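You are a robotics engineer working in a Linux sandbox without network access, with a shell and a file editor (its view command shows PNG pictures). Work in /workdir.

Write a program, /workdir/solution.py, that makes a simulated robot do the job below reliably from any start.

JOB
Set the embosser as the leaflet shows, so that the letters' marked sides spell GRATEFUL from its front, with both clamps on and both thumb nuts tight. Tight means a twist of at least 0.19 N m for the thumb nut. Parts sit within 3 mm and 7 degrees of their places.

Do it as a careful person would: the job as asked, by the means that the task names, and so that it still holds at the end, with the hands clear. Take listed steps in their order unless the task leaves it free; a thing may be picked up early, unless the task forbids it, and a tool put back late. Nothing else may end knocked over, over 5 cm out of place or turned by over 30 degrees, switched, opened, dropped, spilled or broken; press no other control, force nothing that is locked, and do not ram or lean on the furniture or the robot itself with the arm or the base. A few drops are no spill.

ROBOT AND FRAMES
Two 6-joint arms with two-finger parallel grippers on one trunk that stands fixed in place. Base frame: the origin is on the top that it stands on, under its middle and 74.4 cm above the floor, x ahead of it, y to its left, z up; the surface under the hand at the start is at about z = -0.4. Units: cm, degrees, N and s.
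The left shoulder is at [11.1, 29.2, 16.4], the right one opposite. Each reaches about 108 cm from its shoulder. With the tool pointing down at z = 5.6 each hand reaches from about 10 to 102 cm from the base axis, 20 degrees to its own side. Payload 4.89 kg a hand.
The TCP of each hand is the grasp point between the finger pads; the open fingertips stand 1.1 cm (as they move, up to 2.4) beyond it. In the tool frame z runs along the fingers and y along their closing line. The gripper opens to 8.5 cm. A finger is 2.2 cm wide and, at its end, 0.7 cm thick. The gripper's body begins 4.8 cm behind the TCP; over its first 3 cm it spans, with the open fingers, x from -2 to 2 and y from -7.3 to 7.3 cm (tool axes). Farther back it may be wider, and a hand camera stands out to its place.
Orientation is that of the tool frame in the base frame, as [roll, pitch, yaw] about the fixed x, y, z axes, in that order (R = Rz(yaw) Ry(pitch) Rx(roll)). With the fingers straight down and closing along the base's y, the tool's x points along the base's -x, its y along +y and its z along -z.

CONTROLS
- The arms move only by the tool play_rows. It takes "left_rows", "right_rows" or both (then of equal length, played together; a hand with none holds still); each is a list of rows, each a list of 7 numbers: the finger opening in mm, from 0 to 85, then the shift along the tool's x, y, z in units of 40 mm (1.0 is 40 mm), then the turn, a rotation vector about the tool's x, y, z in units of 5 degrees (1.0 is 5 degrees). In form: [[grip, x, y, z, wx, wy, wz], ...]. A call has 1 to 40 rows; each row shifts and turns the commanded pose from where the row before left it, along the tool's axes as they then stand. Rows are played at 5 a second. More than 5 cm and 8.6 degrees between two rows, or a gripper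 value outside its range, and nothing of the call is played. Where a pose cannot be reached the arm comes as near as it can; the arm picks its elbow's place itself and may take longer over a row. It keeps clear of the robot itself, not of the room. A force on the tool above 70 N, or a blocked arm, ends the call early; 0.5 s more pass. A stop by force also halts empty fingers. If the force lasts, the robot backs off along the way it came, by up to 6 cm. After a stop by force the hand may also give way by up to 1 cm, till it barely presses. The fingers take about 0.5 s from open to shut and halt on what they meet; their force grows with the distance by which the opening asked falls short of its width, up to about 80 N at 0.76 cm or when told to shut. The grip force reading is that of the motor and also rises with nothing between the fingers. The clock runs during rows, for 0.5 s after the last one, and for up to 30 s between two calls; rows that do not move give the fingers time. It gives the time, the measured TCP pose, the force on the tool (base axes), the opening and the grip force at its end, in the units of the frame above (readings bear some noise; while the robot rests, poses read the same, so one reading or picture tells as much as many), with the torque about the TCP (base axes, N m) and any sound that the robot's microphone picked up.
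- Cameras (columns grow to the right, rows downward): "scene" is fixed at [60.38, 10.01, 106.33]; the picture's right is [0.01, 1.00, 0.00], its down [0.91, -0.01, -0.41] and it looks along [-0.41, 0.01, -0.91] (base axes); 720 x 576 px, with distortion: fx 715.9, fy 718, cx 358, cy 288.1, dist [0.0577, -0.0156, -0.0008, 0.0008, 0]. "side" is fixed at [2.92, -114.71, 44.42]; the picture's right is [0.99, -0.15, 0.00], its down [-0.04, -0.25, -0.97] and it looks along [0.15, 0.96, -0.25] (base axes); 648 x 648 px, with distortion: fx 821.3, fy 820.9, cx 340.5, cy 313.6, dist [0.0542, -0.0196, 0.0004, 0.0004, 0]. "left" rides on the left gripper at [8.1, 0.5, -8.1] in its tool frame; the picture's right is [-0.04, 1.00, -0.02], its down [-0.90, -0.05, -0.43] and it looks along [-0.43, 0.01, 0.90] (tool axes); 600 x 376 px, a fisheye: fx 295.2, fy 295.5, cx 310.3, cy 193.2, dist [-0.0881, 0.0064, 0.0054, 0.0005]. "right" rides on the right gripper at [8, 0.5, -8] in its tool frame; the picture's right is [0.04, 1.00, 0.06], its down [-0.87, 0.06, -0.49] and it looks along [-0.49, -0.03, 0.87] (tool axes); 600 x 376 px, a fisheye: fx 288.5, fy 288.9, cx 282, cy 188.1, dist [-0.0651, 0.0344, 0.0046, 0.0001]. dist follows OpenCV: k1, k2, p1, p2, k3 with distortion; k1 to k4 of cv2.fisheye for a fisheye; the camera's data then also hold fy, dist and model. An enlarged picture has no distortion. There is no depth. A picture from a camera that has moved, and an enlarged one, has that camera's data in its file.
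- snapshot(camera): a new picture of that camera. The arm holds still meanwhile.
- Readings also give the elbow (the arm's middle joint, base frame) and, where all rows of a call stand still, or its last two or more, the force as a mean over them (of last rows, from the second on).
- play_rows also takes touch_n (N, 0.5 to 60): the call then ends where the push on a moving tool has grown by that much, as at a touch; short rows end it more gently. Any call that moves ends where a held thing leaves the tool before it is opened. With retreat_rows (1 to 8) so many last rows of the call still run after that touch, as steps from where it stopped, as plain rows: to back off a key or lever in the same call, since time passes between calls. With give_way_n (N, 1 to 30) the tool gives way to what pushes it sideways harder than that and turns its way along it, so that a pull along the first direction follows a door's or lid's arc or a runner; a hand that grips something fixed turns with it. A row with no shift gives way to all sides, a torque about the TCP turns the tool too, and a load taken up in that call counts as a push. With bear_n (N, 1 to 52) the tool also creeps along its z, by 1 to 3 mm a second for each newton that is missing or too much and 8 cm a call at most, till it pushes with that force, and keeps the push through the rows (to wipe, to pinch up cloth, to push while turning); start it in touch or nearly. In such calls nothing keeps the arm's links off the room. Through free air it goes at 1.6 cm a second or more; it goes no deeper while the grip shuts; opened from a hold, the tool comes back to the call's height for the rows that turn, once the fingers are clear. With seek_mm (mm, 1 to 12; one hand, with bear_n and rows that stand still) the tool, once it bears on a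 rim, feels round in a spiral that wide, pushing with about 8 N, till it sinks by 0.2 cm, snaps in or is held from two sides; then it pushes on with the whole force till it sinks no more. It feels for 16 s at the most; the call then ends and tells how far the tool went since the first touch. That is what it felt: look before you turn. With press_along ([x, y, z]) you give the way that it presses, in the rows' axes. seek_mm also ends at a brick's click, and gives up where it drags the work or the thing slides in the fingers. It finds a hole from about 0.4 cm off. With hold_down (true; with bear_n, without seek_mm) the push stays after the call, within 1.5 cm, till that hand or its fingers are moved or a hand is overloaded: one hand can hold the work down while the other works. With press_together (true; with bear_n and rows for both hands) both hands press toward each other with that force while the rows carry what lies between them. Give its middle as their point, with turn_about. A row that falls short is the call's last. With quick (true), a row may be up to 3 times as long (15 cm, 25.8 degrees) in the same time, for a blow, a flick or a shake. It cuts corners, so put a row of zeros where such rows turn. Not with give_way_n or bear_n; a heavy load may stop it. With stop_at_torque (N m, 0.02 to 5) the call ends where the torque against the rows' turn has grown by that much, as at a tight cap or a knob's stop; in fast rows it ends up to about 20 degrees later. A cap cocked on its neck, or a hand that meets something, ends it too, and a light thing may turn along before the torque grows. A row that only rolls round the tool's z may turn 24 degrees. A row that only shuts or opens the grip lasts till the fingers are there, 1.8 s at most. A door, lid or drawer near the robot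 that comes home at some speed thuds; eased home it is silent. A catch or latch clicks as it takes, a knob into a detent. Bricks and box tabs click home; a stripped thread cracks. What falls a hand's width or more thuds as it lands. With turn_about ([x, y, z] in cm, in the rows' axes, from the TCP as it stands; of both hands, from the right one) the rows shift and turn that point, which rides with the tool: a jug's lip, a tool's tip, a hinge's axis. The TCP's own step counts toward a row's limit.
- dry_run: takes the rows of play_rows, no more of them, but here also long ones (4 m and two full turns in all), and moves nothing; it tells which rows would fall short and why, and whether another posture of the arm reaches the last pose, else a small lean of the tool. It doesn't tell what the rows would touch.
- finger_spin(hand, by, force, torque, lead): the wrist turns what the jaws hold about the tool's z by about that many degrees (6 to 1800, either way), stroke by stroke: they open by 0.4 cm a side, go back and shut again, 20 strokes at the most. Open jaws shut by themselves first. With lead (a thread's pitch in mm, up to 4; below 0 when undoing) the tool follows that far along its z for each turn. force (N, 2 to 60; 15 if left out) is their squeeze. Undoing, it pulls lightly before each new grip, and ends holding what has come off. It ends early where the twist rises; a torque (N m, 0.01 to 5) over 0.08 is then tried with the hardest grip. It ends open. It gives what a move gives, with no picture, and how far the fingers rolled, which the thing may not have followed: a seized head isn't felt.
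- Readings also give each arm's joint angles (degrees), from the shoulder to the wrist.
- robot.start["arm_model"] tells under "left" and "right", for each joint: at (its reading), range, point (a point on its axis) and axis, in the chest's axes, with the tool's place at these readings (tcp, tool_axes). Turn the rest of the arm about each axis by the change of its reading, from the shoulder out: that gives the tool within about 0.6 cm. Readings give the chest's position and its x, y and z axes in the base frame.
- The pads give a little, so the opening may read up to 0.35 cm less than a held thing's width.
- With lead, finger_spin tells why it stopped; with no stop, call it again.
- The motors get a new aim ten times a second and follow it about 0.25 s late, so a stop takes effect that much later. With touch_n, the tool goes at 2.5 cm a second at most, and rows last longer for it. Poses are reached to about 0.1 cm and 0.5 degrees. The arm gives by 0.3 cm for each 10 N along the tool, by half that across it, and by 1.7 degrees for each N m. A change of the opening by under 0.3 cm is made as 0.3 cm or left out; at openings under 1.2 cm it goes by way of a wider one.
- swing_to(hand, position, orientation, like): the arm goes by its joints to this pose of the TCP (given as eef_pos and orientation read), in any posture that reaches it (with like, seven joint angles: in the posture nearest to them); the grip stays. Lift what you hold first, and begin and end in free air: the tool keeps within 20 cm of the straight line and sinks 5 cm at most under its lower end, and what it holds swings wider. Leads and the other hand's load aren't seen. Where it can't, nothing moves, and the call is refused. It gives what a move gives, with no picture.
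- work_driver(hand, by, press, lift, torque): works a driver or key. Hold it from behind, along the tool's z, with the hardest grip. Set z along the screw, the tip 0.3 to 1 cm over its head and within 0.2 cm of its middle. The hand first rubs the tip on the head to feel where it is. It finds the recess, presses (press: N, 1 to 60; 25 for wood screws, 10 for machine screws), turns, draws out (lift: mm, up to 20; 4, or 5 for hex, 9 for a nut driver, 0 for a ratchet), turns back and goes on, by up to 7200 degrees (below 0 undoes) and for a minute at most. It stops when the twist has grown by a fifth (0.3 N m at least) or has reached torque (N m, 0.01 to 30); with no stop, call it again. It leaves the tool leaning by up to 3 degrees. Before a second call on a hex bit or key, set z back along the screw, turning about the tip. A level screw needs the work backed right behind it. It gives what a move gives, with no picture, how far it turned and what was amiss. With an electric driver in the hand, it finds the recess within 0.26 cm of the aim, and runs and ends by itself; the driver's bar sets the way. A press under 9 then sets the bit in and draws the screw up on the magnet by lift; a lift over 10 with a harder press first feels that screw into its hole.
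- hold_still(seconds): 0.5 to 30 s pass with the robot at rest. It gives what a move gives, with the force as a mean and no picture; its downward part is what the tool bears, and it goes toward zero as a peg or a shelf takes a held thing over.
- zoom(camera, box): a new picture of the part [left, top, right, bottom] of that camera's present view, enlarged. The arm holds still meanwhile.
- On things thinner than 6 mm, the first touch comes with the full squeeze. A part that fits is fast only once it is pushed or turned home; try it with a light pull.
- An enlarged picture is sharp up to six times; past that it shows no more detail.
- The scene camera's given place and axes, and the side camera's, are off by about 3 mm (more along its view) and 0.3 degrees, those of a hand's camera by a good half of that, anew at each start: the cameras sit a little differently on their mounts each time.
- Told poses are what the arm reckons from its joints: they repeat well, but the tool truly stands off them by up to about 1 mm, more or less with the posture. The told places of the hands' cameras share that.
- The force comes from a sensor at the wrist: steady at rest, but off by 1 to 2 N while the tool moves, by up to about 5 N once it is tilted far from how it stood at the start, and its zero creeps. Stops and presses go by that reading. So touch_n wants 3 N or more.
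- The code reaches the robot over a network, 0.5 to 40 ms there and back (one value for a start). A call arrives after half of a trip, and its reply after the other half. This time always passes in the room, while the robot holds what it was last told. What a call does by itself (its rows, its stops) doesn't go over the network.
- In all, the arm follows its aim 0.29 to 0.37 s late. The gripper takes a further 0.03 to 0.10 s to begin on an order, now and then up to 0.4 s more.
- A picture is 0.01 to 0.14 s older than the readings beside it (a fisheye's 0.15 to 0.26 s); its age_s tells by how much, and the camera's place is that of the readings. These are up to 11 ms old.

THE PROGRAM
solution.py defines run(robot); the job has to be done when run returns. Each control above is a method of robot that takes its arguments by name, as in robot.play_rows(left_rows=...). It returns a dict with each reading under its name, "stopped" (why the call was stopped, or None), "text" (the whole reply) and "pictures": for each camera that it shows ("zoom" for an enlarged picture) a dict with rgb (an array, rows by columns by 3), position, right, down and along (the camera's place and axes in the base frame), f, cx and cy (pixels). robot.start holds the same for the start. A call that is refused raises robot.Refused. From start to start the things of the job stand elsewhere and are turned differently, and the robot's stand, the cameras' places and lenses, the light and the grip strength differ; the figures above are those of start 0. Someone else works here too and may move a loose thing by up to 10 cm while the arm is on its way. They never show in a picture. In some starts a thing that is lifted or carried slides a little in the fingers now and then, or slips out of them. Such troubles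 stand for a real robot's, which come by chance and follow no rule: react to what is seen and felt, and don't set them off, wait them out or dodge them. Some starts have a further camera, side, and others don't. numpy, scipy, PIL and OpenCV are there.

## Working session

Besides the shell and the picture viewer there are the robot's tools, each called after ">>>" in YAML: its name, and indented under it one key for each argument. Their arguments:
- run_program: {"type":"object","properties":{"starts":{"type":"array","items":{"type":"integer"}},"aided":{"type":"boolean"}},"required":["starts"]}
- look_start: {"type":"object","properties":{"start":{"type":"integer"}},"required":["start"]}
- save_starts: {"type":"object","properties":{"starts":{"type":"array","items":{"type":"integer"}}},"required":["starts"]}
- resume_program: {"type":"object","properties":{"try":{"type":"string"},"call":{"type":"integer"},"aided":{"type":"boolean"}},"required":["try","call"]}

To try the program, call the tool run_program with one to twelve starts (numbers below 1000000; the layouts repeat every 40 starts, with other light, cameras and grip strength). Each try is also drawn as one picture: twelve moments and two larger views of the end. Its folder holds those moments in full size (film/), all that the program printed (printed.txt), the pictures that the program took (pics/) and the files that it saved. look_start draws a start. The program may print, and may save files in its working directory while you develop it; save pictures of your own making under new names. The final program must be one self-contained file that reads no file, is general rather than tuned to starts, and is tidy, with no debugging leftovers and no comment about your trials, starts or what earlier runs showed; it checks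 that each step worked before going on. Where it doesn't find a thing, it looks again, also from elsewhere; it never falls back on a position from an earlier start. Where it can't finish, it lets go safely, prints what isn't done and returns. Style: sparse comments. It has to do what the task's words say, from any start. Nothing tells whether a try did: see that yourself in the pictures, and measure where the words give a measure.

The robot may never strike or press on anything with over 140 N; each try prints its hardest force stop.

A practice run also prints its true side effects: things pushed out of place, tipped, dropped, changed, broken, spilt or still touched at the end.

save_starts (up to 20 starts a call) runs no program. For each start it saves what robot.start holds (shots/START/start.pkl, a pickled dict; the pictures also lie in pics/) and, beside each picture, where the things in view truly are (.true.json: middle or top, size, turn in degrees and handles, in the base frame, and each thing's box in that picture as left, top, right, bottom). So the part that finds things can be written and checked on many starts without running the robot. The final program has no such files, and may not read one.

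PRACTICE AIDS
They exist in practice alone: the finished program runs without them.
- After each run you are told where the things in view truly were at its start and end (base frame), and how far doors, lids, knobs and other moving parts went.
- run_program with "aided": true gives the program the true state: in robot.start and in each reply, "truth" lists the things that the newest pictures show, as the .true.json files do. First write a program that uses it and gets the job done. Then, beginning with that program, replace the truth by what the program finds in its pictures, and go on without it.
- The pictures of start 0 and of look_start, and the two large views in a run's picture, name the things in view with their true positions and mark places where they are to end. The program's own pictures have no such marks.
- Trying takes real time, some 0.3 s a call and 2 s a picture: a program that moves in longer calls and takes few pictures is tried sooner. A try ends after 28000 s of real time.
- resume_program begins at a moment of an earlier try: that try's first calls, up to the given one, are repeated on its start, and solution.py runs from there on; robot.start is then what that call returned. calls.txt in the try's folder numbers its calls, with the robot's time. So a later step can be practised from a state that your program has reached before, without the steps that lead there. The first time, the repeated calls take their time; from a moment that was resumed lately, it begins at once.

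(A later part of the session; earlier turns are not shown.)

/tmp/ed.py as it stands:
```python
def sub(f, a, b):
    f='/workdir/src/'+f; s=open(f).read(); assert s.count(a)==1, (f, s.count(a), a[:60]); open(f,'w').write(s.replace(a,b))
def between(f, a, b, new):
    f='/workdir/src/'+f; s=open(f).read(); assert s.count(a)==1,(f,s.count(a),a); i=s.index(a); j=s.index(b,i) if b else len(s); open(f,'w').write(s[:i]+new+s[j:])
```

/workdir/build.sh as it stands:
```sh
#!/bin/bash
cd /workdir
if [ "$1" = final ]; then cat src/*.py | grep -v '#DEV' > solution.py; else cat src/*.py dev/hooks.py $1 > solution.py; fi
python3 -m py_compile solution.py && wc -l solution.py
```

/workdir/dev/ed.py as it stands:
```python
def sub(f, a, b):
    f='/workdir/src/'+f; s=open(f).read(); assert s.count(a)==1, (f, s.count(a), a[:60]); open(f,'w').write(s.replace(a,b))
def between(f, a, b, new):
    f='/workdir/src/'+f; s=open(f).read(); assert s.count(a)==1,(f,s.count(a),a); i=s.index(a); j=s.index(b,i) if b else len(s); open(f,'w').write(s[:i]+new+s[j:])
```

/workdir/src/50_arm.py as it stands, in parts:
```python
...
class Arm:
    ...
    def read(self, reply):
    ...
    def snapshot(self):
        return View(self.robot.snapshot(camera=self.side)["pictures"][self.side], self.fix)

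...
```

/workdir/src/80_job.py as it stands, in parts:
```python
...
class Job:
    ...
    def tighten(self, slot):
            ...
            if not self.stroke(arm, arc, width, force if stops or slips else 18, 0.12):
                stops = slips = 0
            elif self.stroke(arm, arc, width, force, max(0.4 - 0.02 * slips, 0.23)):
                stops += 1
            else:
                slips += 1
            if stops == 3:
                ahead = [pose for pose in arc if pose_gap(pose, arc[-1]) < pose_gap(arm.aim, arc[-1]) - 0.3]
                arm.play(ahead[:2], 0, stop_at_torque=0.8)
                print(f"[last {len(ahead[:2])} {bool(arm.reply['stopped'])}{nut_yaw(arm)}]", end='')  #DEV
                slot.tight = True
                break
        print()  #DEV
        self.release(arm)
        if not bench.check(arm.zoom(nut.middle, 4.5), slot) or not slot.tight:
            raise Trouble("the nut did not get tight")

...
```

```bash
cd /workdir && cat src/70_bench.py src/75_plan.py
```

```text
# ---------------------------------------------------------------- what is where

@dataclass(eq=False)
class Slot:
    name: str
    kind: str
    x: float
    z: float = 0.0
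    yaw: float = 0.0
    seen: np.ndarray = None     # the pose, in the rail's frame, of the part that was seen in it
    tight: bool = False

    @property
    def done(self):
        return self.seen is not None and (self.kind != "nut" or self.tight)


def list_slots():
    """The places to fill, in the leaflet's order."""
    row = STUD_X - BLOCK_END
    widths = np.array([WIDTHS[letter] for letter in WORD])
    gap = (2 * row - widths.sum()) / (len(WORD) + 1)
    middles = np.cumsum(widths + gap) - widths / 2 - row
    return [Slot("left clamp", "clamp", -STUD_X),
            *(Slot(f"letter {letter}", letter, x) for letter, x in zip(WORD, middles)),
            Slot("right clamp", "clamp", STUD_X, yaw=180),
            Slot("left thumb nut", "nut", -STUD_X, TONGUE_HEIGHT),
            Slot("right thumb nut", "nut", STUD_X, TONGUE_HEIGHT)]


class Bench:
    """Keeps track of the rail and the parts by looking."""

    FIELD = 12.0    # half the side of the square that one wide picture covers

    def __init__(self, robot):
        self.robot = robot
        self.arms = [Arm(robot, side, self.risk) for side in ("left", "right")]
        self.slots = list_slots()
        self.loose = []
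        self.strays = []    # (kind, place) of parts that went missing there
        self.bumps = []     # points at which the fingers met something unseen
        self.rims = np.zeros((0, 3))
        self.active = self.finder = self.ground = self.rail = self.scale = None

    @property
    def table(self):
        return self.rail[2, 3] - RAIL_HEIGHT * self.scale

    def seat(self, slot):
        return self.rail @ shift(slot.x * self.scale, 0, slot.z * self.scale) @ turn(z=slot.yaw)

    def seated(self):
        return [self.finder.part(slot.kind, self.rail @ slot.seen) for slot in self.slots if slot.seen is not None]

    def neighbours(self, place):
        return [part for part in self.loose + self.seated() if 0.8 < np.linalg.norm(part.middle - place) < 11]

    def screens(self, arm, place):
        """The fingers and the parts round a place, which may hide what is there."""
        return [(finger_shape(arm.width), arm.pose), *((part.shape, part.pose) for part in self.neighbours(place))]

    def obstacles(self, place, but=None):
        """Points on the rail and on the parts round a place."""
        top = level_grid([0, 0, 0], *self.scale * RAIL_HALF, 0.5).reshape(-1, 3)
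        points = np.concatenate([apply(self.rail, rail_shape(self.scale).points), apply(self.rail, top), self.rims,
                                 *self.bumps, *(part.points for part in self.neighbours(place) if part is not but)])
        return points[np.linalg.norm(points - place, axis=1) < 6.5 + 1.5 * np.maximum(points[:, 2] - place[2], 0)]

    def near_rail(self, point, margin=0.0):
        return bool(np.all(np.abs(apply(invert(self.rail), point)[:2]) < self.scale * RAIL_HALF + margin))

    def risk(self, arm, pose):
        """How deep the hand or wrist may reach into other things; infinite if it would meet the table."""
        if self.ground is None:
            return 0.0
        hull = arm.hull(pose)
        return np.inf if hull[:, 2].min() < self.table + 1.5 else max(1.0 - self.ground.headroom(hull), 0.0)

    # taking pictures

    def use(self, arm):
        for other in sorted(self.arms, key=lambda other: other.mirror * other.pose[1, 3]):
            if other is not arm:
                other.park()
        self.active = arm

    def overview(self):
        self.use(None)
        return View(self.robot.snapshot(camera="scene")["pictures"]["scene"])

    def sweep(self):
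        """Pictures from each hand, high over its side of the bench."""
        for arm in self.arms:
            self.use(arm)
            for bearing in (-55, -15, 25, 65):
                arm.go(arm.high_pose(bearing, 40), arm.HIGH)
                yield arm.snapshot()

    def arms_for(self, place):
        return sorted(self.arms, key=lambda arm: abs(level_gap(arm.base, place) - 45) - 12 * (arm is self.active))

    def picture(self, arms, target, distance, radius, yaw=None, lean=0.0):
        """An enlarged picture of the target by the first of the arms that can get one, or None."""
        for arm in arms:
            options = arm.viewpoints(target, distance, heading(arm.base - target) if yaw is None else yaw, lean)
            rated = sorted(((off + 15 * arm.risk(pose), pose) for off, pose in options), key=lambda entry: entry[0])
            for pose in [pose for cost, pose in rated[:6] + rated[6:30:4] if cost < np.inf]:
                self.use(arm)
                if arm.reaches(pose):
                    arm.opening = 8.5
                    arm.go(pose, self.table + (13 if level_gap(arm.pose[:3, 3], pose[:3, 3]) < 25 else 25))
                    if arm.fix_share < 0.88:
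                        arm.calibrate(arm.snapshot())
                    return arm.zoom(target, radius)
        return None

    # the rail

    def survey(self):
        overview = self.overview()
        for view in itertools.chain([overview], self.sweep()):
            for middle, direction in stripe_places(view, [42, 0, RAIL_HEIGHT - 0.4], 45, 110)[:4]:
                score, self.rail, self.scale = match_rail(view, middle, direction)
                note('rail', score, self.rail[:3, 3], heading(self.rail[:3, 0]), self.scale)  #DEV
                if score > 0.14:
                    self.ground = Ground(view, self.rail, self.scale)
                    self.measure()
                    return
        raise Trouble("the embosser was not found")

    def measure(self):
        arms = self.arms_for(self.rail[:3, 3])
        views = [self.picture(arms, apply(self.rail, [end * STUD_X * self.scale, 0, 0]), 19, 6.0,
                              heading(-self.rail[:3, 1])) for end in (-1, 1)]
        if None in views:
            raise Trouble("no hand gets near the embosser")
        self.rail, self.scale = measure_rail(views, self.rail, self.scale)
        self.finder = Finder(self.scale)
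        note('RAIL', self.active.side, self.rail[:3, 3], heading(self.rail[:3, 0]), self.scale)  #DEV
        keep('cal', rail=self.rail, scale=self.scale)  #DEV

    def drift(self, view, slot, screens):
        """The small move that takes the reckoned rail to where the view shows it at the slot."""
        pose, share = best_fit([view], rail_shape(self.scale), self.rail, self.seat(slot), nudges(ys=(-0.13, 0, 0.13)),
                               [0.1, 0.1, 0.1, 0, 0, 0.2], screens)
        drift = pose @ invert(self.rail)
        note('  drift', pose_error(self.seat(slot), drift @ self.seat(slot)) * [1, 1, 1, 5, 5, 5], share)  #DEV
        return drift if share > 0.5 and pose_gap(self.seat(slot), drift @ self.seat(slot)) < 0.5 else np.eye(4)

    def check(self, view, slot):
        """Whether the view shows the right part sitting in the slot; the slot is marked accordingly."""
        seat = self.seat(slot)
        part = self.finder.part(slot.kind, shift(z=0.45 * (slot.kind == "nut" and not slot.tight)) @ seat)
        screens = self.screens(self.active, part.middle)
        drift = self.drift(view, slot, screens + [(part.shape, part.pose)])
        screens.append((rail_shape(self.scale), drift @ self.rail))
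        if slot.kind == "nut":
            changes, spread = nudges(zs=(-0.45, -0.2, 0, 0.2, 0.45)), [0.03, 0.03, 0.3, 0, 0, 0]
        else:
            changes, spread = nudges(np.arange(-0.3, 0.31, 0.1)), [0.2, 0.1, 0, 0, 0, 2]
        part = replace(part, pose=drift @ part.pose).fitted([view], changes, spread, screens, self.rail[:3, :3])
        error = pose_error(drift @ seat, part.pose)
        likeness = self.finder.likeness(view, part, screens) if slot.kind in WIDTHS else 1.0
        keep('seat', view=view, part=part, tool=self.active.pose, width=self.active.width)  #DEV
        note('SEAT', slot.name, (error * [1, 1, 1, 5, 5, 5])[[0, 1, 2, 5]], part.score, likeness, self.active.reply['time'])  #DEV
        sits = part.score > 0.48 and (likeness or 0.0) > 0.65 and np.hypot(*error[:2]) < 0.3
        slot.seen = invert(drift @ self.rail) @ part.pose if sits else None
        slot.tight = slot.tight and sits and error[2] < 0.3
        if not sits:
            self.strays.append((slot.kind, part.middle))
        return sits

    def review(self):
        """Looks along the rail whether every part is still in its slot."""
        for x in (-8.0, 0.0, 8.0):
            slots = [slot for slot in self.slots if slot.seen is not None and -4 <= slot.x - x < 4]
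            if slots:
                target = apply(self.rail, [x * self.scale, 0, 2.0])
                view = self.picture(self.arms_for(target), target, 19, 5.5, heading(-self.rail[:3, 1]))
                if view is None:
                    raise Trouble("no hand gets near the embosser")
                for slot in slots:
                    self.check(view, slot)

    # the loose parts

    def take_stock(self, view, place):
        """Replaces what is known of the upright parts round the place by what the view shows."""
        floor = np.array([*place[:2], self.table + TRAY_FLOOR])
        keep('stock', view=view, floor=floor)  #DEV
        certain = self.seated() + [part for part in self.loose if part.inspected]
        found = []
        for part in self.finder.standing(view, floor, self.FIELD):
            raised = part.slid_to(self.rail[2, 3], view.eye)
            part = raised if self.near_rail(raised.middle) else part
            if not repeats(part, certain):
                found.append(part)
        for part in [part for part in self.loose if not part.inspected]:
            same = [new for new in found if new.kind == part.kind]
            if np.abs(part.middle - floor).max() < self.FIELD - 2 and view.inside(view.project(part.middle), 80):
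                self.forget(part, missing=not repeats(part, same))
            elif part.overlaps(found) or repeats(part, same) and same[0].score > part.score - 0.15:
                self.forget(part, missing=False)
        self.loose += [part for part in found if not repeats(part, self.loose)]
        self.rims = self.find_rims(view, floor)
        note('stock', place[:2], ' '.join(f'{p.kind}:{r:.2f}/{p.score:.2f}' for r, p in self.finder.rated if p in found), '|', ' '.join(f'{p.kind}:{r:.2f}/{p.score:.2f}' for r, p in self.finder.rated if r > (.82 if p.kind in WIDTHS else .55) and p.score > .35 and not p.overlaps(found + certain)))  #DEV

    def find_rims(self, view, place):
        """Points on the trays' wooden rims."""
        grid = level_grid([*place[:2], self.table + TRAY_RIM], self.FIELD, self.FIELD, 0.25)
        yellow = sample(view.tone(2.0), view.project(grid)) @ YELLOW
        parts = screened(grid, view.eye, [(part.shape, part.pose) for part in self.loose])
        free = ~ndimage.binary_dilation(parts, iterations=3)
        plain = np.percentile(yellow[free & (np.linalg.norm(grid - place, axis=2) < 5)], 40)
        return grid[ndimage.binary_opening(free & (yellow > plain + 0.2), np.ones((2, 2)))]

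    def forget(self, part, missing):
        self.loose.remove(part)
        if missing:
            self.strays.append((part.kind, part.middle))

    def look(self, place, arm=None):
        target = np.array([*place[:2], self.table + 2])
        view = self.picture(sorted(self.arms_for(place), key=lambda other: other is not arm), target, 44, self.FIELD + 1)
        if view is not None:
            self.take_stock(view, target)

    def circle(self, target, distance, radius):
        """Slanting views of the target from all round."""
        arms = self.arms_for(target)
        views = [self.picture(arms, target, distance, radius, heading(arms[0].base - target) + yaw, -20)
                 for yaw in (-135, -45, 45, 135)]
        for view in views: keep('circle', view=view, target=target, radius=radius) if view else None  #DEV
        return [view for view in views if view is not None]

    def inspect(self, place, kind):
        """Looks for a part that may have toppled or landed on something round the place."""
        known = self.loose + self.seated()
        floor = np.array([*place[:2], self.table + TRAY_FLOOR])
        views = self.circle(floor + UP, 34, self.FIELD - 1)
        rises = np.arange(-0.45, 4.2 if self.near_rail(place, 10) else 0.7, 0.15)
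        guesses = self.finder.lying(views, kind, floor, self.FIELD - 2, rises, known) if len(views) > 1 else []
        tried = []
        for guess in guesses:
            if guess.score < 0.36 or guess.overlaps(tried):
                continue
            tried.append(guess)
            views = self.circle(guess.middle, 22, guess.shape.radius + 2)
            floor = np.array([*guess.middle[:2], guess.points[:, 2].min()])
            kinds = {kind} | {other for other, _ in self.strays if {kind, other} <= set(WIDTHS) and self.lacks(other)}
            parts = [part for other in kinds if len(views) > 1
                     for part in self.finder.lying(views, other, floor, 1.2, np.arange(-0.75, 0.8, 0.15), known)]
            part = max(parts, key=lambda part: part.score, default=None)
            if part is not None and part.score > 0.45:
                note('FOUND', part.kind, part.score, part.middle, part.pose[2, :3], part.points[:, 2].min() - self.table)  #DEV
                if part.kind == "nut" and part.pose[2, 2] < 0:
                    part.pose = flipped_nut(part.pose, self.scale)
                self.loose.append(replace(part, inspected=True))
                if part.kind == kind:
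                    return

    def lacks(self, kind):
        needed = sum(slot.kind == kind and slot.seen is None for slot in self.slots)
        return sum(part.kind == kind for part in self.loose) < needed

    def searches(self, kind):
        """Ever wider looks for a part, one at each turn."""
        for place in self.ground.trays:
            yield self.look(place)
        self.ground = Ground(self.overview(), self.rail, self.scale)
        last = [place for other, place in self.strays if other == kind][-1:]
        grid = apply(self.rail, level_grid([0, -3, 0], 51, 17, 17).reshape(-1, 3))
        places = self.ground.trays + sorted(grid, key=lambda place: level_gap(place, (last or [self.rail[:3, 3]])[0]))
        for place in last + places:
            yield self.look(place)
        for place in last + places[:10]:
            yield self.inspect(place, kind)

    def find(self, kind):
        """The loose parts of the kind. One that went missing is looked for first, as it may lie in the way."""
        for stray in [stray for stray in self.strays[::-1] if stray[0] == kind][:2]:
            if self.lacks(kind):
                self.look(stray[1])
            if self.lacks(kind):
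                self.inspect(stray[1], kind)
        for _ in itertools.chain([None], self.searches(kind)):
            parts = [part for part in self.loose if part.kind == kind]
            if parts:
                self.strays = [stray for stray in self.strays if stray[0] != kind]
                return [part for part in parts if self.near_rail(part.middle)] or parts
        raise Lost(f"no loose {kind} was found")

    def close_look(self, arm, part):
        """The part as it is seen from just above it."""
        view, screens = arm.zoom(part.middle, part.shape.radius + 1.2), self.screens(arm, part.middle)
        screens.append((rail_shape(self.scale), self.rail))
        keep('close', view=view, part=part, tool=arm.pose, width=arm.width)  #DEV
        changes = nudges((-0.3, 0, 0.3), (-0.3, 0, 0.3))
        close = part.fitted([view], changes, [0.3, 0.3, 0 if part.inspected else 0.3, 0, 0, 4], screens)
        note('  close', part.kind, pose_error(part.pose, close.pose), 'z', close.pose[2, 3] - self.table, close.score, self.finder.likeness(view, close, screens))  #DEV
        likeness = self.finder.likeness(view, close, screens) if part.kind in WIDTHS and not part.inspected else None
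        if close.score < 0.42 or pose_gap(close.pose, part.pose) > 1.5 or (likeness or 1.0) < 0.7:
            self.forget(part, missing=True)
            raise Trouble("the part is no longer where it was seen")
        if not part.inspected:
            in_tray = self.ground.in_tray[self.ground.cells(close.middle)] or close.pose[2, 3] > self.table + 0.2
            level = self.rail[2, 3] if self.near_rail(close.middle) else self.table + TRAY_FLOOR * in_tray
            if abs(level - close.pose[2, 3]) < 0.6:
                close = close.slid_to(level, view.eye).fitted([view], nudges(), [0.1, 0.1, 0, 0, 0, 2], screens)
        return close


# ---------------------------------------------------------------- planning

@dataclass(eq=False)
class Plan:
    arm: Arm
    part: Part
    grasp: Grasp
    goal: np.ndarray    # where the part is to go
    cost: float = 0.0
    sequel: "Plan" = None   # how it could go on from there

    @property
    def tools(self):
        return self.part.pose @ self.grasp.hold, self.goal @ self.grasp.hold


class Planner:
    """Chooses the arm and the grasp."""

    LEANS = (0, 12, 24, -12, 36, -24)
    ROLLING_LEANS = (0, 15, 30, 45, 60, -15, -30)

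    def __init__(self, bench):
        self.bench = bench

    @staticmethod
    def strain(arm, tool):
        """A cost for being near the end of the arm's range or near other things."""
        room = arm.reach_room(tool)
        return np.inf if room < 0.6 else 1.0 / room + 0.5 * arm.risk(tool)

    def first_workable(self, plans):
        """The first plan that the robot itself finds in reach."""
        verdicts, failures = {}, Counter()

        def reached(arm, tool):
            pose, area = (arm, tool.round(2).tobytes()), (arm, *np.rint(tool[:2, 3] / 6), round(5 * tool[2, 0]))
            if pose not in verdicts and failures[area] < 4 and failures.total() < 70:
                self.bench.use(arm)
                verdicts[pose] = arm.reaches(tool)
                failures[area] += not verdicts[pose]
            return verdicts.get(pose, False)

        def workable(plan):
            return plan is None or all(reached(plan.arm, tool) for tool in plan.tools) and workable(plan.sequel)

        return next(filter(workable, plans), None)

    def to_slot(self, part, slot, lean, obstacles):
        """Grasps in which an upright part goes into its slot, with the fingers across the channel, and that goal."""
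        bench = self.bench
        seat = bench.seat(slot)
        there = bench.obstacles(apply(seat, part.shape.middle), part)
        places = [place for place in handles(part.kind, bench.scale) if slot.kind == "nut" or place[0][1, 1] > 0.9]

        def goals(hold):
            return [seat @ turn(z=side - heading(hold[:3, 1])) for side in (90, -90)] if slot.kind == "nut" else [seat]

        def suits(hold, width):
            tool = goals(hold)[0] @ hold
            return lean_of(tool) < 46 and all(clearance(tool, width + spare, there) > 0.17 for spare in (-0.1, 0.7))

        return [(grasp, goal) for grasp in grasps(part, places, obstacles, lean, suits) for goal in goals(grasp.hold)]

    def direct(self, parts, slot):
        """Plans that take one of the parts straight to the slot, the plainest first."""
        bench = self.bench
        for lean in self.LEANS:
            plans = [Plan(arm, part, grasp, goal) for part in parts if part.rolls == 0
                     for grasp, goal in self.to_slot(part, slot, lean, bench.obstacles(part.middle))
                     for arm in bench.arms]
            for plan in plans:
                plan.cost = (plan.grasp.cost + sum(self.strain(plan.arm, tool) for tool in plan.tools)
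                             + 0.4 * (plan.arm is not bench.active))
            yield from cheapest(plans)

    def detours(self, parts, slot):
        """Plans that set a part down on a bare spot, rolled or turned so that it can be taken better from there."""
        bench = self.bench
        bench.ground = Ground(bench.overview(), bench.rail, bench.scale)
        model = bench.finder.part(slot.kind, bench.seat(slot))
        finals = [Plan(arm, model, grasp, goal, grasp.cost + abs(lean) / 15) for lean in self.LEANS
                  for grasp, goal in self.to_slot(model, slot, lean, np.zeros((0, 3)))[:2] for arm in bench.arms]
        finals = [plan for plan in finals if self.strain(plan.arm, plan.tools[1]) < np.inf and plan.arm.reaches(plan.tools[1])]
        plans = []
        for part in parts:
            spots = bench.ground.spots(part.middle, model.middle)
            note('spots', *[f'{p[0]:.0f},{p[1]:.0f}' for p in spots], 'finals', len(finals))  #DEV
            for rest, rolls in rests(part.kind):
                if rolls <= part.rolls:
                    goals = [resting(part.shape, rest, spot, yaw) for spot in spots for yaw in range(0, 360, 30)]
                    plans += self.set_downs(part, rest, [(goal, *self.prospect(goal, rolls, finals)) for goal in goals])
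        return cheapest(plans)

    def prospect(self, pose, rolls, finals):
        """The cost of taking a part further from this pose and, if it stands, the plan for that."""
        if rolls > 0:
            tool = pointing_down(pose[:3, 3] + 2.5 * UP, heading(pose[:3, 2 if rolls == 1 else 1]), -30)
            return 6 * rolls + min(self.strain(arm, tool) for arm in self.bench.arms), None
        upright = pose if pose[2, 2] > 0 else flipped_nut(pose, self.bench.scale)
        sequels = [replace(plan, part=replace(plan.part, pose=upright)) for plan in finals]
        return min(((plan.cost + self.strain(plan.arm, plan.tools[0]), plan) for plan in sequels),
                   key=lambda entry: entry[0], default=(np.inf, None))

    def set_downs(self, part, rest, goals):
        """Plans that take the part to the goals, which all have it lie the same way up."""
        bench = self.bench
        sample_goal = resting(part.shape, rest, [0, 0, 0], 0)

        def suits(hold, width):
            tool = sample_goal @ hold
            return lean_of(tool) < 64 and tool[2, 0] > -0.58 and lowest(tool, width) > 0.25

        plans = []
        for lean in self.ROLLING_LEANS:
            for grasp in grasps(part, handles(part.kind, bench.scale), bench.obstacles(part.middle), lean, suits):
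                leaning = (abs(lean) + lean_of(sample_goal @ grasp.hold)) / 40
                for arm in bench.arms:
                    cost = grasp.cost + leaning + self.strain(arm, part.pose @ grasp.hold)
                    plans += [Plan(arm, part, grasp, goal, cost + later + self.strain(arm, goal @ grasp.hold), sequel)
                              for goal, later, sequel in goals if cost + later < np.inf]
        return plans

    def stroke(self, slot):
        """An arm and an arc of tool poses, clockwise from above, over which its fingers can turn the slot's nut."""
        bench = self.bench
        nut = bench.finder.part("nut", bench.seat(slot))
        obstacles = bench.obstacles(nut.middle)
        arcs = []
        for lean, arm in itertools.product(self.LEANS, bench.arms):
            for grasp in grasps(nut, handles("nut", bench.scale)[:1], obstacles, lean, lambda hold, width: True):
                poses = [nut.pose @ turn(z=angle) @ grasp.hold for angle in range(40, -41, -8)]
                strains = [self.strain(arm, pose) if clearance(pose, grasp.width + 0.6, obstacles) > 0.12 else np.inf
                           for pose in poses]
                for usable, run in itertools.groupby(zip(strains, poses), lambda entry: entry[0] < np.inf):
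                    costs, arc = zip(*run)
                    if usable and len(arc) > 4:
                        cost = grasp.cost + abs(lean) / 15 + max(costs) + 0.4 * (arm is not bench.active)
                        arcs.append((cost - 2 * np.log(len(arc)), arm, arc))
        for _, arm, arc in sorted(arcs, key=lambda entry: entry[0]):
            bench.use(arm)
            for piece in (arc, arc[:len(arc) // 2 + 1], arc[len(arc) // 2:]):
                if len(piece) > 4 and arm.reaches(piece[0]) and arm.reaches(piece[-1]):
                    return arm, piece
        raise Trouble("no hand can turn the nut")


def cheapest(plans):
    return sorted((plan for plan in plans if plan.cost < np.inf), key=lambda plan: plan.cost)
```

```bash
cd /workdir && ls runs | tail -12; ls runs/032_start38; grep -n "stop_at_torque" runs/032_start38/calls.txt | cut -c1-260 | tail -14; tail -30 runs/032_start38/calls.txt | cut -c1-200
```

```text
031_start16
031_start3
031_start30
031_start35
031_start37
031_start5
032_start12
032_start30
032_start38
032_start7
032_start70
032_start78
calls.txt
film
film.png
kept.pkl
pics
printed.txt
solution.py
368 545.6 s play_rows
369 545.6 s snapshot
370 547.3 s play_rows
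371 548.6 s play_rows
372 550.6 s play_rows
373 551.5 s play_rows
374 551.5 s snapshot
375 553.0 s play_rows
376 554.3 s play_rows
377 554.4 s snapshot
378 556.1 s play_rows
379 557.4 s play_rows
380 558.7 s play_rows
381 560.6 s play_rows
382 560.6 s snapshot
383 561.8 s play_rows
384 561.8 s snapshot
385 563.3 s play_rows
386 565.2 s play_rows
387 565.2 s zoom
388 565.5 s dry_run
389 565.6 s dry_run
390 565.6 s dry_run
391 565.7 s dry_run
392 570.0 s play_rows
393 570.1 s zoom
394 570.8 s dry_run
395 570.9 s dry_run
396 575.2 s play_rows
397 580.5 s play_rows
```

```bash
cd /workdir && sed -n 295,330p runs/032_start38/calls.txt
```

```text
295 448.4 s play_rows
296 448.4 s snapshot
297 449.9 s play_rows
298 453.1 s play_rows
299 453.1 s snapshot
300 454.8 s play_rows
301 456.1 s play_rows
302 459.8 s play_rows
303 459.8 s snapshot
304 462.2 s play_rows
305 465.4 s play_rows
306 465.4 s snapshot
307 467.1 s play_rows
308 468.4 s play_rows
309 471.0 s play_rows
310 471.0 s snapshot
311 472.5 s play_rows
312 475.4 s play_rows
313 475.5 s snapshot
314 477.2 s play_rows
315 478.5 s play_rows
316 479.8 s play_rows
317 484.9 s play_rows
318 484.9 s snapshot
319 487.3 s play_rows
320 490.4 s play_rows
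321 490.5 s snapshot
322 492.0 s play_rows
323 493.3 s play_rows
324 494.6 s play_rows
325 495.5 s play_rows
326 495.5 s snapshot
327 497.1 s play_rows
328 498.4 s play_rows
329 498.4 s snapshot
330 499.9 s play_rows
```

```bash
cd /workdir && cat > solution.py <<'EOF'
import numpy as np
def run(robot):
    def yaw():
        r = robot.snapshot(camera='left'); T = r['truth']; p = np.array(r['left_eef_pos'])
        T = [t for t in (T['things'] if isinstance(T, dict) else T) if t['name'] == 'thumb nut' and np.hypot(*(np.array(t['centre']) - p)[:2]) < 3]
        return T[0].get('turn', T[0].get('yaw')) if T else None
    def play(w, turns, still=3, **k):
        r = robot.play_rows(left_rows=[[w, 0, 0, 0, 0, 0, t / 5] for t in turns] + [[w, 0, 0, 0, 0, 0, 0]] * still, **k)
        return r
    def show(tag, r): print(tag, r['left_orientation'][2], 'w', r['left_gripper_width'], 'f', r['left_finger_force'], 'T', r['left_ft_torque'][2], 'nut', yaw(), r['stopped'] or '')
    show('shut', play(0, []))
    show('fwd', play(0, [8] * 4))
    for i in range(16):
        show('step', play(0, [3]))
    for k in range(2):
        show('open', play(32, []))
        show('back', play(32, [-8] * 10 if k == 0 else [-8] * 6))
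        show('shut', play(0, []))
        for i in range(16):
            show('step', play(0, [3]))
    show('open', play(32, []))
EOF
```

```text
(no output)
```

>>> resume_program:
  try: "032_start38"
  call: 308
  aided: true

```text
start 38: the program crashed; ended at 470 s after 2 calls; force stops 0; side effects: type nut1 is still touched; picture: runs/033_start38/film.png
truly, at the start (base frame, cm): letter g stamp middle [33.8, 64.5, 1.7], turned 76.0 degrees; letter r stamp middle [32.6, 70.9, 1.7], turned -62.0 degrees; letter a stamp middle [28.4, 64.4, 1.7], turned 99.0 degrees; letter t stamp middle [13.3, 23.2, 1.7], turned -165.0 degrees; letter e stamp middle [35.4, 75.5, 1.7], turned 176.0 degrees; letter f stamp middle [38.6, 64.4, 1.7], turned -176.0 degrees; letter u stamp middle [31.1, 75.4, 1.7], turned 66.0 degrees; letter l stamp middle [27.7, 75.0, 1.7], turned -69.0 degrees; end clamp middle [17.8, 20.8, 1.5], turned 144.0 degrees; end clamp middle [23.1, 19.2, 1.5], turned 78.0 degrees; thumb nut middle [17.3, 28.8, 1.0], turned -174.0 degrees; thumb nut middle [11.4, 18.5, 1.0], turned -155.0 degrees; leather bracelet middle [17.4, 109.5, 3.9], turned -99.0 degrees; bead jar middle [64.8, -3.8, 5.0], turned -39.0 degrees; cap nut middle [30.6, 107.8, 0.6], turned -75.0 degrees; leather bracelet middle [18.1, 114.2, 3.9], turned -99.0 degrees
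truly, at the end (base frame, cm): letter g stamp middle [33.8, 64.5, 1.7], turned 76.0 degrees; letter r stamp middle [32.6, 70.9, 1.7], turned -62.0 degrees; letter a stamp middle [28.4, 64.4, 1.7], turned 99.0 degrees; letter t stamp middle [13.3, 23.2, 1.7], turned -165.0 degrees; letter e stamp middle [35.4, 75.5, 1.7], turned 176.0 degrees; letter f stamp middle [38.6, 64.4, 1.7], turned -176.0 degrees; letter u stamp middle [31.1, 75.4, 1.7], turned 66.0 degrees; letter l stamp middle [27.7, 75.0, 1.7], turned -69.0 degrees; end clamp middle [17.8, 20.8, 1.5], turned 144.0 degrees; end clamp middle [39.3, 50.5, 2.6], turned -99.0 degrees; thumb nut middle [17.3, 28.8, 1.0], turned -174.0 degrees; thumb nut middle [39.5, 52.0, 3.1], turned -24.0 degrees; letter p stamp middle [37.0, 71.1, 1.6], turned -79.0 degrees; type tray middle [32.3, 70.3, 0.4], turned -79.0 degrees; letter k stamp middle [27.5, 69.4, 1.7], turned -79.0 degrees; leaflet middle [56.3, 34.8, 14.2], turned -111.0 degrees
Traceback (most recent call last):
  File "solution.py", line 11, in run
    show('shut', play(0, []))
    ~~~~^^^^^^^^^^^^^^^^^^^^^
  File "solution.py", line 10, in show
    def show(tag, r): print(tag, r['left_orientation'][2], 'w', r['left_gripper_width'], 'f', r['left_finger_force'], 'T', r['left_ft_torque'][2], 'nut', yaw(), r['stopped'] or '')
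                                                                                                                                                          ~~~^^
  File "solution.py", line 4, in yaw
    r = robot.snapshot(camera='left'); T = r['truth']; p = np.array(r['left_eef_pos'])
                                                                    ~^^^^^^^^^^^^^^^^
KeyError: 'left_eef_pos'
```

```bash
cd /workdir && sed -i "s/p = np.array(r\['left_eef_pos'\])/p = np.array(robot.start['left_eef_pos'])/" solution.py
```

```text
(no output)
```

>>> resume_program:
  try: "032_start38"
  call: 308
  aided: true

```text
start 38: the program ran to its end; ended at 560 s after 114 calls; force stops 0; side effects: the hand isn't clear of type nut1; picture: runs/034_start38/film.png
truly, at the start (base frame, cm): letter g stamp middle [33.8, 64.5, 1.7], turned 76.0 degrees; letter r stamp middle [32.6, 70.9, 1.7], turned -62.0 degrees; letter a stamp middle [28.4, 64.4, 1.7], turned 99.0 degrees; letter t stamp middle [13.3, 23.2, 1.7], turned -165.0 degrees; letter e stamp middle [35.4, 75.5, 1.7], turned 176.0 degrees; letter f stamp middle [38.6, 64.4, 1.7], turned -176.0 degrees; letter u stamp middle [31.1, 75.4, 1.7], turned 66.0 degrees; letter l stamp middle [27.7, 75.0, 1.7], turned -69.0 degrees; end clamp middle [17.8, 20.8, 1.5], turned 144.0 degrees; end clamp middle [23.1, 19.2, 1.5], turned 78.0 degrees; thumb nut middle [17.3, 28.8, 1.0], turned -174.0 degrees; thumb nut middle [11.4, 18.5, 1.0], turned -155.0 degrees; leather bracelet middle [17.4, 109.5, 3.9], turned -99.0 degrees; bead jar middle [64.8, -3.8, 5.0], turned -39.0 degrees; cap nut middle [30.6, 107.8, 0.6], turned -75.0 degrees; leather bracelet middle [18.1, 114.2, 3.9], turned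 -99.0 degrees
truly, at the end (base frame, cm): letter g stamp middle [33.8, 64.5, 1.7], turned 76.0 degrees; letter r stamp middle [32.6, 70.9, 1.7], turned -62.0 degrees; letter a stamp middle [28.4, 64.4, 1.7], turned 99.0 degrees; letter t stamp middle [13.3, 23.2, 1.7], turned -165.0 degrees; letter e stamp middle [35.4, 75.5, 1.7], turned 176.0 degrees; letter f stamp middle [38.6, 64.4, 1.7], turned -176.0 degrees; letter u stamp middle [31.1, 75.4, 1.7], turned 66.0 degrees; letter l stamp middle [27.7, 75.0, 1.7], turned -69.0 degrees; end clamp middle [17.8, 20.8, 1.5], turned 144.0 degrees; end clamp middle [39.3, 50.5, 2.6], turned -99.0 degrees; thumb nut middle [17.3, 28.8, 1.0], turned -174.0 degrees; thumb nut middle [39.5, 52.0, 3.1], turned -87.0 degrees; letter p stamp middle [37.0, 71.1, 1.6], turned -79.0 degrees; type tray middle [32.3, 70.3, 0.4], turned -79.0 degrees; letter k stamp middle [27.5, 69.4, 1.7], turned -79.0 degrees; leaflet middle [56.3, 34.8, 14.2], turned -111.0 degrees
shut -59.5 w 2.61 f 30.1 T 0.0 nut -24.0 
fwd -91.1 w 2.61 f 30.3 T 0.0 nut -56.0 
step -94.2 w 2.61 f 30.6 T 0.01 nut -59.0 
step -97.2 w 2.61 f 30.4 T 0.02 nut -62.0 
step -100.4 w 2.61 f 30.4 T 0.03 nut -65.0 
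step -103.1 w 2.61 f 30.5 T 0.02 nut -68.0 
step -106.1 w 2.61 f 30.3 T 0.02 nut -71.0 
step -109.2 w 2.61 f 30.2 T 0.02 nut -74.0 
step -112.4 w 2.61 f 30.0 T -0.05 nut -77.0 
step -115.0 w 2.61 f 30.4 T 0.0 nut -79.0 
step -118.2 w 2.61 f 29.9 T -0.03 nut -79.0 
step -121.4 w 2.57 f 28.9 T -0.03 nut -79.0 
step -124.1 w 2.54 f 29.2 T 0.11 nut -80.0 
step -127.1 w 2.54 f 29.0 T 0.12 nut -82.0 
step -129.9 w 2.57 f 29.4 T 0.21 nut -83.0 
step -132.7 w 2.57 f 29.4 T 0.31 nut -85.0 
step -135.8 w 2.57 f 29.4 T 0.28 nut -86.0 
step -138.7 w 2.61 f 30.3 T 0.18 nut -86.0 
open -139.2 w 3.2 f 0.1 T -0.01 nut -86.0 
back -59.1 w 3.2 f 0.1 T 0.0 nut -86.0 
shut -59.2 w 2.61 f 30.6 T 0.01 nut -86.0 
step -62.2 w 2.61 f 31.5 T 0.08 nut -86.0 
step -65.2 w 2.61 f 31.1 T 0.05 nut -86.0 
step -68.4 w 2.57 f 31.2 T 0.07 nut -86.0 
step -71.0 w 2.54 f 30.7 T 0.15 nut -86.0 
step -73.7 w 2.57 f 31.7 T 0.25 nut -86.0 
step -76.8 w 2.61 f 31.2 T 0.18 nut -86.0 
step -79.8 w 2.61 f 31.1 T 0.3 nut -86.0 
step -82.9 w 2.61 f 30.9 T 0.2 nut -86.0 
step -85.9 w 2.61 f 31.0 T 0.08 nut -86.0 
step -89.1 w 2.61 f 30.8 T 0.14 nut -86.0 
step -92.1 w 2.61 f 30.4 T 0.1 nut -86.0 
step -95.1 w 2.61 f 31.1 T 0.03 nut -86.0 
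step -98.3 w 2.57 f 31.2 T 0.02 nut -86.0 
step -101.1 w 2.54 f 31.1 T 0.14 nut -86.0 
step -103.9 w 2.57 f 30.9 T 0.3 nut -86.0 
step -106.7 w 2.57 f 30.7 T 0.37 nut -87.0 
open -107.3 w 3.2 f 0.0 T 0.0 nut -87.0 
back -59.3 w 3.2 f 0.0 T 0.01 nut -87.0 
shut -59.4 w 2.61 f 30.8 T 0.02 nut -87.0 
step -62.0 w 2.61 f 30.7 T 0.06 nut -87.0 
step -65.1 w 2.61 f 30.7 T 0.03 nut -87.0 
step -68.2 w 2.57 f 30.6 T 0.01 nut -87.0 
step -71.2 w 2.54 f 31.1 T 0.14 nut -87.0 
step -73.8 w 2.57 f 30.9 T 0.21 nut -87.0 
step -76.8 w 2.57 f 30.2 T 0.29 nut -87.0 
step -80.0 w 2.61 f 31.1 T 0.16 nut -87.0 
step -82.9 w 2.61 f 30.4 T 0.26 nut -87.0 
step -85.9 w 2.61 f 30.8 T 0.22 nut -87.0 
step -88.9 w 2.61 f 30.5 T 0.1 nut -87.0 
step -92.0 w 2.61 f 30.5 T 0.13 nut -87.0 
step -95.2 w 2.61 f 30.8 T 0.03 nut -87.0 
step -98.4 w 2.57 f 30.1 T -0.07 nut -87.0 
step -100.9 w 2.54 f 30.5 T 0.11 nut -87.0 
step -103.7 w 2.57 f 30.6 T 0.28 nut -87.0 
step -106.8 w 2.57 f 30.5 T 0.22 nut -87.0 
open -107.4 w 3.2 f 0.0 T 0.0 nut -87.0
```

```bash
cd /workdir && python3 - <<'EOF'
exec(open('/workdir/dev/ed.py').read())
sub('80_job.py', "arm.play(ahead[:2], 0, stop_at_torque=0.8)", "arm.play(ahead[:4 if slips else 2], 0, stop_at_torque=0.8)")
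sub('80_job.py', "{len(ahead[:2])}", "{len(ahead[:4 if slips else 2])}")
EOF
./build.sh
```

```text
1982 solution.py
```

>>> run_program:
  starts: [40,41,44,48,49,50,51,53,54,55,56,59]

```text
start 40: the program ran to its end; ended at 1192 s after 741 calls; force stops 0; side effects: none; picture: runs/035_start40/film.png
truly, at the start (base frame, cm): letter g stamp middle [28.4, 28.1, 1.5], turned 37.0 degrees; letter r stamp middle [28.0, 32.2, 1.5], turned -174.0 degrees; letter a stamp middle [22.9, 25.7, 1.5], turned -2.0 degrees; letter t stamp middle [13.0, -18.8, 1.4], turned 55.0 degrees; letter e stamp middle [31.6, 39.4, 1.5], turned -31.0 degrees; letter f stamp middle [32.4, 29.0, 1.5], turned -134.0 degrees; letter u stamp middle [25.4, 38.4, 1.5], turned 156.0 degrees; letter l stamp middle [21.3, 37.5, 1.5], turned 178.0 degrees; end clamp middle [17.8, -17.9, 1.2], turned -108.0 degrees; end clamp middle [24.3, -15.9, 1.2], turned 82.0 degrees; thumb nut middle [11.5, -13.2, 0.8], turned -34.0 degrees; thumb nut middle [14.6, -24.4, 0.8], turned -62.0 degrees; leaflet middle [58.3, -6.6, 12.0], turned -84.0 degrees; bead jar middle [50.3, 25.2, 4.7], turned -154.0 degrees; bead jar middle [60.3, -41.5, 4.7], turned 72.0 degrees; letter p stamp middle [32.0, 33.4, 1.4], turned -76.0 degrees
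truly, at the end (base frame, cm): letter g stamp middle [34.6, 6.3, 2.6], turned -94.0 degrees; letter r stamp middle [34.4, 4.5, 2.6], turned -94.0 degrees; letter a stamp middle [34.4, 2.6, 2.6], turned -94.0 degrees; letter t stamp middle [34.2, 0.8, 2.6], turned -94.0 degrees; letter e stamp middle [34.1, -0.8, 2.6], turned -94.0 degrees; letter f stamp middle [34.0, -2.3, 2.6], turned -94.0 degrees; letter u stamp middle [33.9, -3.9, 2.6], turned -94.0 degrees; letter l stamp middle [33.8, -5.5, 2.6], turned -94.0 degrees; end clamp middle [33.5, -8.9, 2.4], turned 86.0 degrees; end clamp middle [34.8, 9.9, 2.4], turned -94.0 degrees; thumb nut middle [33.4, -10.4, 2.9], turned -12.0 degrees; thumb nut middle [34.9, 11.3, 2.9], turned -52.0 degrees
                                                                                                                                                                                                                                                                                                                                                                                                                                                                                                                                                                                                                                                                                                                                                                                                                                                                                                                                                                                                                                                                                                                                                                                                                                                                                                                                                                                                                                                                                                                                                                                                                                                                                                  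                                                                                                                                                                                                                                                                                                                                                                                                                                                                                                                                                                                                                                                                                                                                                                                                                                                                     MISSING [] troubles 0 cpu 44

start 41: the program ran to its end; ended at 1259 s after 788 calls; force stops 0; side effects: none; picture: runs/035_start41/film.png
truly, at the start (base frame, cm): letter g stamp middle [38.2, 27.9, 1.0], turned 13.0 degrees; letter r stamp middle [38.7, 34.3, 1.0], turned 5.0 degrees; letter a stamp middle [31.6, 29.1, 1.0], turned 156.0 degrees; letter t stamp middle [13.6, -19.0, 1.0], turned -156.0 degrees; letter e stamp middle [43.7, 38.9, 1.0], turned 17.0 degrees; letter f stamp middle [43.2, 27.9, 1.0], turned 37.0 degrees; letter u stamp middle [39.8, 40.3, 1.0], turned 106.0 degrees; letter l stamp middle [34.3, 38.5, 1.0], turned 89.0 degrees; end clamp middle [18.9, -19.8, 0.7], turned -141.0 degrees; end clamp middle [24.8, -21.5, 0.7], turned 85.0 degrees; thumb nut middle [15.5, -14.2, 0.2], turned 32.0 degrees; thumb nut middle [13.5, -24.5, 0.2], turned -50.0 degrees; leaflet middle [58.1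, -5.2, 13.3], turned -94.0 degrees; pen pot middle [51.6, 52.5, 4.1], turned -142.0 degrees; letter p stamp middle [43.3, 32.8, 1.0], turned -99.0 degrees; type tray middle [38.2, 33.6, -0.3], turned -99.0 degrees
truly, at the end (base frame, cm): letter g stamp middle [33.6, 8.8, 2.2], turned -99.0 degrees; letter r stamp middle [33.4, 7.0, 2.2], turned -99.0 degrees; letter a stamp middle [33.1, 5.1, 2.2], turned -99.0 degrees; letter t stamp middle [32.8, 3.3, 2.2], turned -99.0 degrees; letter e stamp middle [32.6, 1.7, 2.2], turned -99.0 degrees; letter f stamp middle [32.3, 0.2, 2.2], turned -99.0 degrees; letter u stamp middle [32.1, -1.5, 2.2], turned -99.0 degrees; letter l stamp middle [31.8, -3.1, 2.2], turned -99.0 degrees; end clamp middle [31.3, -6.5, 2.0], turned 81.0 degrees; end clamp middle [34.2, 12.6, 2.0], turned -98.0 degrees; thumb nut middle [31.1, -8.0, 2.5], turned 73.0 degrees; thumb nut middle [34.4, 14.0, 2.5], turned -75.0 degrees
                                                                                                                                                                                                                                                                                                                                                                                                                                                                                                                                                                                                                                                                                                                                                                                                                                                                                                                                                                                                                                                                                                                                                                                                                                                                                                                                                                                                                                                                              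                                                                                                                                                                                                                                                                                                                                                                                                                                                                                                                                                                                                                                                                                                                                                                                                                                                                                                                                                                                                                                                                                         MISSING [] troubles 0 cpu 43

start 44: the program ran to its end; ended at 1320 s after 818 calls; force stops 0; side effects: none; picture: runs/035_start44/film.png
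truly, at the start (base frame, cm): letter g stamp middle [39.3, 13.8, 1.1], turned 93.0 degrees; letter r stamp middle [41.1, 18.6, 1.1], turned 29.0 degrees; letter a stamp middle [36.0, 12.8, 1.1], turned -78.0 degrees; letter t stamp middle [26.7, -41.0, 1.1], turned -172.0 degrees; letter e stamp middle [45.0, 25.4, 1.1], turned -18.0 degrees; letter f stamp middle [44.8, 14.0, 1.1], turned 103.0 degrees; letter u stamp middle [40.0, 24.6, 1.1], turned -18.0 degrees; letter l stamp middle [37.1, 25.6, 1.1], turned -100.0 degrees; end clamp middle [32.7, -40.2, 0.9], turned 136.0 degrees; end clamp middle [39.2, -42.5, 0.9], turned -129.0 degrees; thumb nut middle [28.8, -35.9, 0.4], turned 122.0 degrees; thumb nut middle [27.0, -48.0, 0.4], turned 163.0 degrees; leaflet middle [59.5, -10.5, 11.7], turned -95.0 degrees; pen pot middle [57.3, 21.4, 4.2], turned -170.0 degrees; letter p stamp middle [45.4, 19.4, 1.1], turned -91.0 degrees; type tray middle [40.7, 19.6, -0.2], turned -91.0 degrees
truly, at the end (base frame, cm): letter g stamp middle [31.6, -8.4, 2.3], turned -99.0 degrees; letter r stamp middle [31.3, -10.2, 2.3], turned -98.0 degrees; letter a stamp middle [31.0, -12.0, 2.3], turned -98.0 degrees; letter t stamp middle [30.8, -13.8, 2.3], turned -98.0 degrees; letter e stamp middle [30.5, -15.3, 2.3], turned -99.0 degrees; letter f stamp middle [30.2, -16.7, 2.3], turned -99.0 degrees; letter u stamp middle [30.0, -18.3, 2.3], turned -98.0 degrees; letter l stamp middle [29.8, -19.9, 2.3], turned -98.0 degrees; end clamp middle [29.3, -23.3, 2.1], turned 81.0 degrees; end clamp middle [32.1, -4.8, 2.1], turned -99.0 degrees; thumb nut middle [32.3, -3.4, 2.5], turned -71.0 degrees; thumb nut middle [29.1, -24.7, 2.5], turned -105.0 degrees
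                                                                                                                                                                                                                                                                                                                                                                                                                                                                                                                                                                                                                                                                                                                                                                                                                                                                                                                                                                                                                                                                                                                                                                                                                                                                                                                                                                                                                                                                                                                                                                                                                                                                                                                                                                                                                                                                                                                                                                                                                                                                                                                                                                                                                                                                                                                                                                                                                                                                                                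                                                                       MISSING [] troubles 0 cpu 44

start 48: the program ran to its end; ended at 1211 s after 747 calls; force stops 0; side effects: none; picture: runs/035_start48/film.png
truly, at the start (base frame, cm): letter g stamp middle [33.3, 22.0, 1.5], turned 42.0 degrees; letter r stamp middle [33.9, 27.9, 1.5], turned 124.0 degrees; letter a stamp middle [29.4, 22.5, 1.5], turned 77.0 degrees; letter t stamp middle [10.8, -18.4, 1.4], turned -3.0 degrees; letter e stamp middle [37.2, 35.8, 1.5], turned 152.0 degrees; letter f stamp middle [38.8, 23.1, 1.5], turned 12.0 degrees; letter u stamp middle [33.6, 34.9, 1.5], turned -56.0 degrees; letter l stamp middle [27.6, 35.2, 1.5], turned -84.0 degrees; end clamp middle [15.2, -20.4, 1.2], turned 32.0 degrees; end clamp middle [20.4, -20.1, 1.2], turned 74.0 degrees; thumb nut middle [10.2, -14.6, 0.7], turned -58.0 degrees; thumb nut middle [9.9, -23.5, 0.7], turned -49.0 degrees; leaflet middle [47.4, -15.0, 12.1], turned -105.0 degrees; pen pot middle [50.2, 47.9, 4.5], turned -176.0 degrees; letter p stamp middle [38.1, 29.1, 1.4], turned -88.0 degrees
truly, at the end (base frame, cm): letter g stamp middle [33.1, 4.4, 2.7], turned -102.0 degrees; letter r stamp middle [32.7, 2.6, 2.7], turned -102.0 degrees; letter a stamp middle [32.3, 0.7, 2.7], turned -102.0 degrees; letter t stamp middle [32.0, -1.1, 2.7], turned -101.0 degrees; letter e stamp middle [31.7, -2.7, 2.7], turned -101.0 degrees; letter f stamp middle [31.3, -4.3, 2.7], turned -102.0 degrees; letter u stamp middle [31.0, -6.0, 2.7], turned -101.0 degrees; letter l stamp middle [30.7, -7.5, 2.7], turned -101.0 degrees; end clamp middle [30.0, -10.9, 2.5], turned 78.0 degrees; end clamp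 middle [33.9, 8.1, 2.5], turned -102.0 degrees; thumb nut middle [34.1, 9.5, 3.0], turned 179.0 degrees; thumb nut middle [29.7, -12.5, 3.0], turned -163.0 degrees
                                                                                                                                                                                                                                                                                                                                                                                                                                                                                                                                                                                                                                                                                                                                                                                                                                                                                                                                                                                                                                                                                                                                                                                                                                                                                                                                                                                                                                                                                                                                                                                                                                                                                                                                                                                                                                                                                                                                                                                                                                                                                                                                                                                                                                                                                                                           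                                                                                                                                                                                                                                            MISSING [] troubles 0 cpu 42

start 49: the program ran to its end; ended at 1214 s after 758 calls; force stops 0; side effects: none; picture: runs/035_start49/film.png
truly, at the start (base frame, cm): letter g stamp middle [30.9, 16.3, 1.1], turned -31.0 degrees; letter r stamp middle [33.7, 21.5, 1.1], turned -27.0 degrees; letter a stamp middle [27.5, 16.9, 1.1], turned -17.0 degrees; letter t stamp middle [12.4, -22.1, 1.1], turned -12.0 degrees; letter e stamp middle [37.5, 26.7, 1.1], turned -167.0 degrees; letter f stamp middle [35.1, 16.8, 1.1], turned -67.0 degrees; letter u stamp middle [33.6, 28.2, 1.1], turned 108.0 degrees; letter l stamp middle [28.8, 27.2, 1.1], turned -77.0 degrees; end clamp middle [19.0, -22.1, 0.9], turned -41.0 degrees; end clamp middle [23.5, -21.7, 0.9], turned 95.0 degrees; thumb nut middle [13.9, -17.9, 0.5], turned -7.0 degrees; thumb nut middle [12.9, -26.2, 0.5], turned 122.0 degrees; leaflet middle [51.0, -17.3, 11.9], turned -113.0 degrees; pen pot middle [48.7, 16.1, 4.4], turned 1.0 degrees; bead jar middle [40.8, 39.2, 4.5], turned -111.0 degrees; letter p stamp middle [37.2, 21.8, 1.3], turned -96.0 degrees
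truly, at the end (base frame, cm): letter g stamp middle [32.2, -0.6, 2.2], turned -94.0 degrees; letter r stamp middle [32.1, -2.3, 2.2], turned -94.0 degrees; letter a stamp middle [32.0, -4.0, 2.2], turned -93.0 degrees; letter t stamp middle [31.9, -5.7, 2.2], turned -94.0 degrees; letter e stamp middle [31.9, -7.1, 2.2], turned -94.0 degrees; letter f stamp middle [31.8, -8.5, 2.2], turned -94.0 degrees; letter u stamp middle [31.6, -10.0, 2.2], turned -94.0 degrees; letter l stamp middle [31.5, -11.4, 2.2], turned -93.0 degrees; end clamp middle [31.4, -14.5, 2.0], turned 86.0 degrees; end clamp middle [32.4, 2.7, 2.0], turned -94.0 degrees; thumb nut middle [32.4, 4.0, 2.4], turned -27.0 degrees; thumb nut middle [31.3, -15.9, 2.4], turned -155.0 degrees
                                                                                                                                                                                                                                                                                                                                                                                                                                                                                                                                                                                                                                                                                                                                                                                                                                                                                                                                                                                                                                                                                                                                                                                                                                                                                                                                                                                                                                                                                                                                                                                                                                                                                           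                                                                                                                                                                                                                                                                                                                                                                                                                                                                                                                                                                                                                                                                                                                                                                                                                                                                            MISSING [] troubles 0 cpu 44

start 50: the program ran to its end; ended at 1260 s after 817 calls; force stops 0; side effects: none; picture: runs/035_start50/film.png
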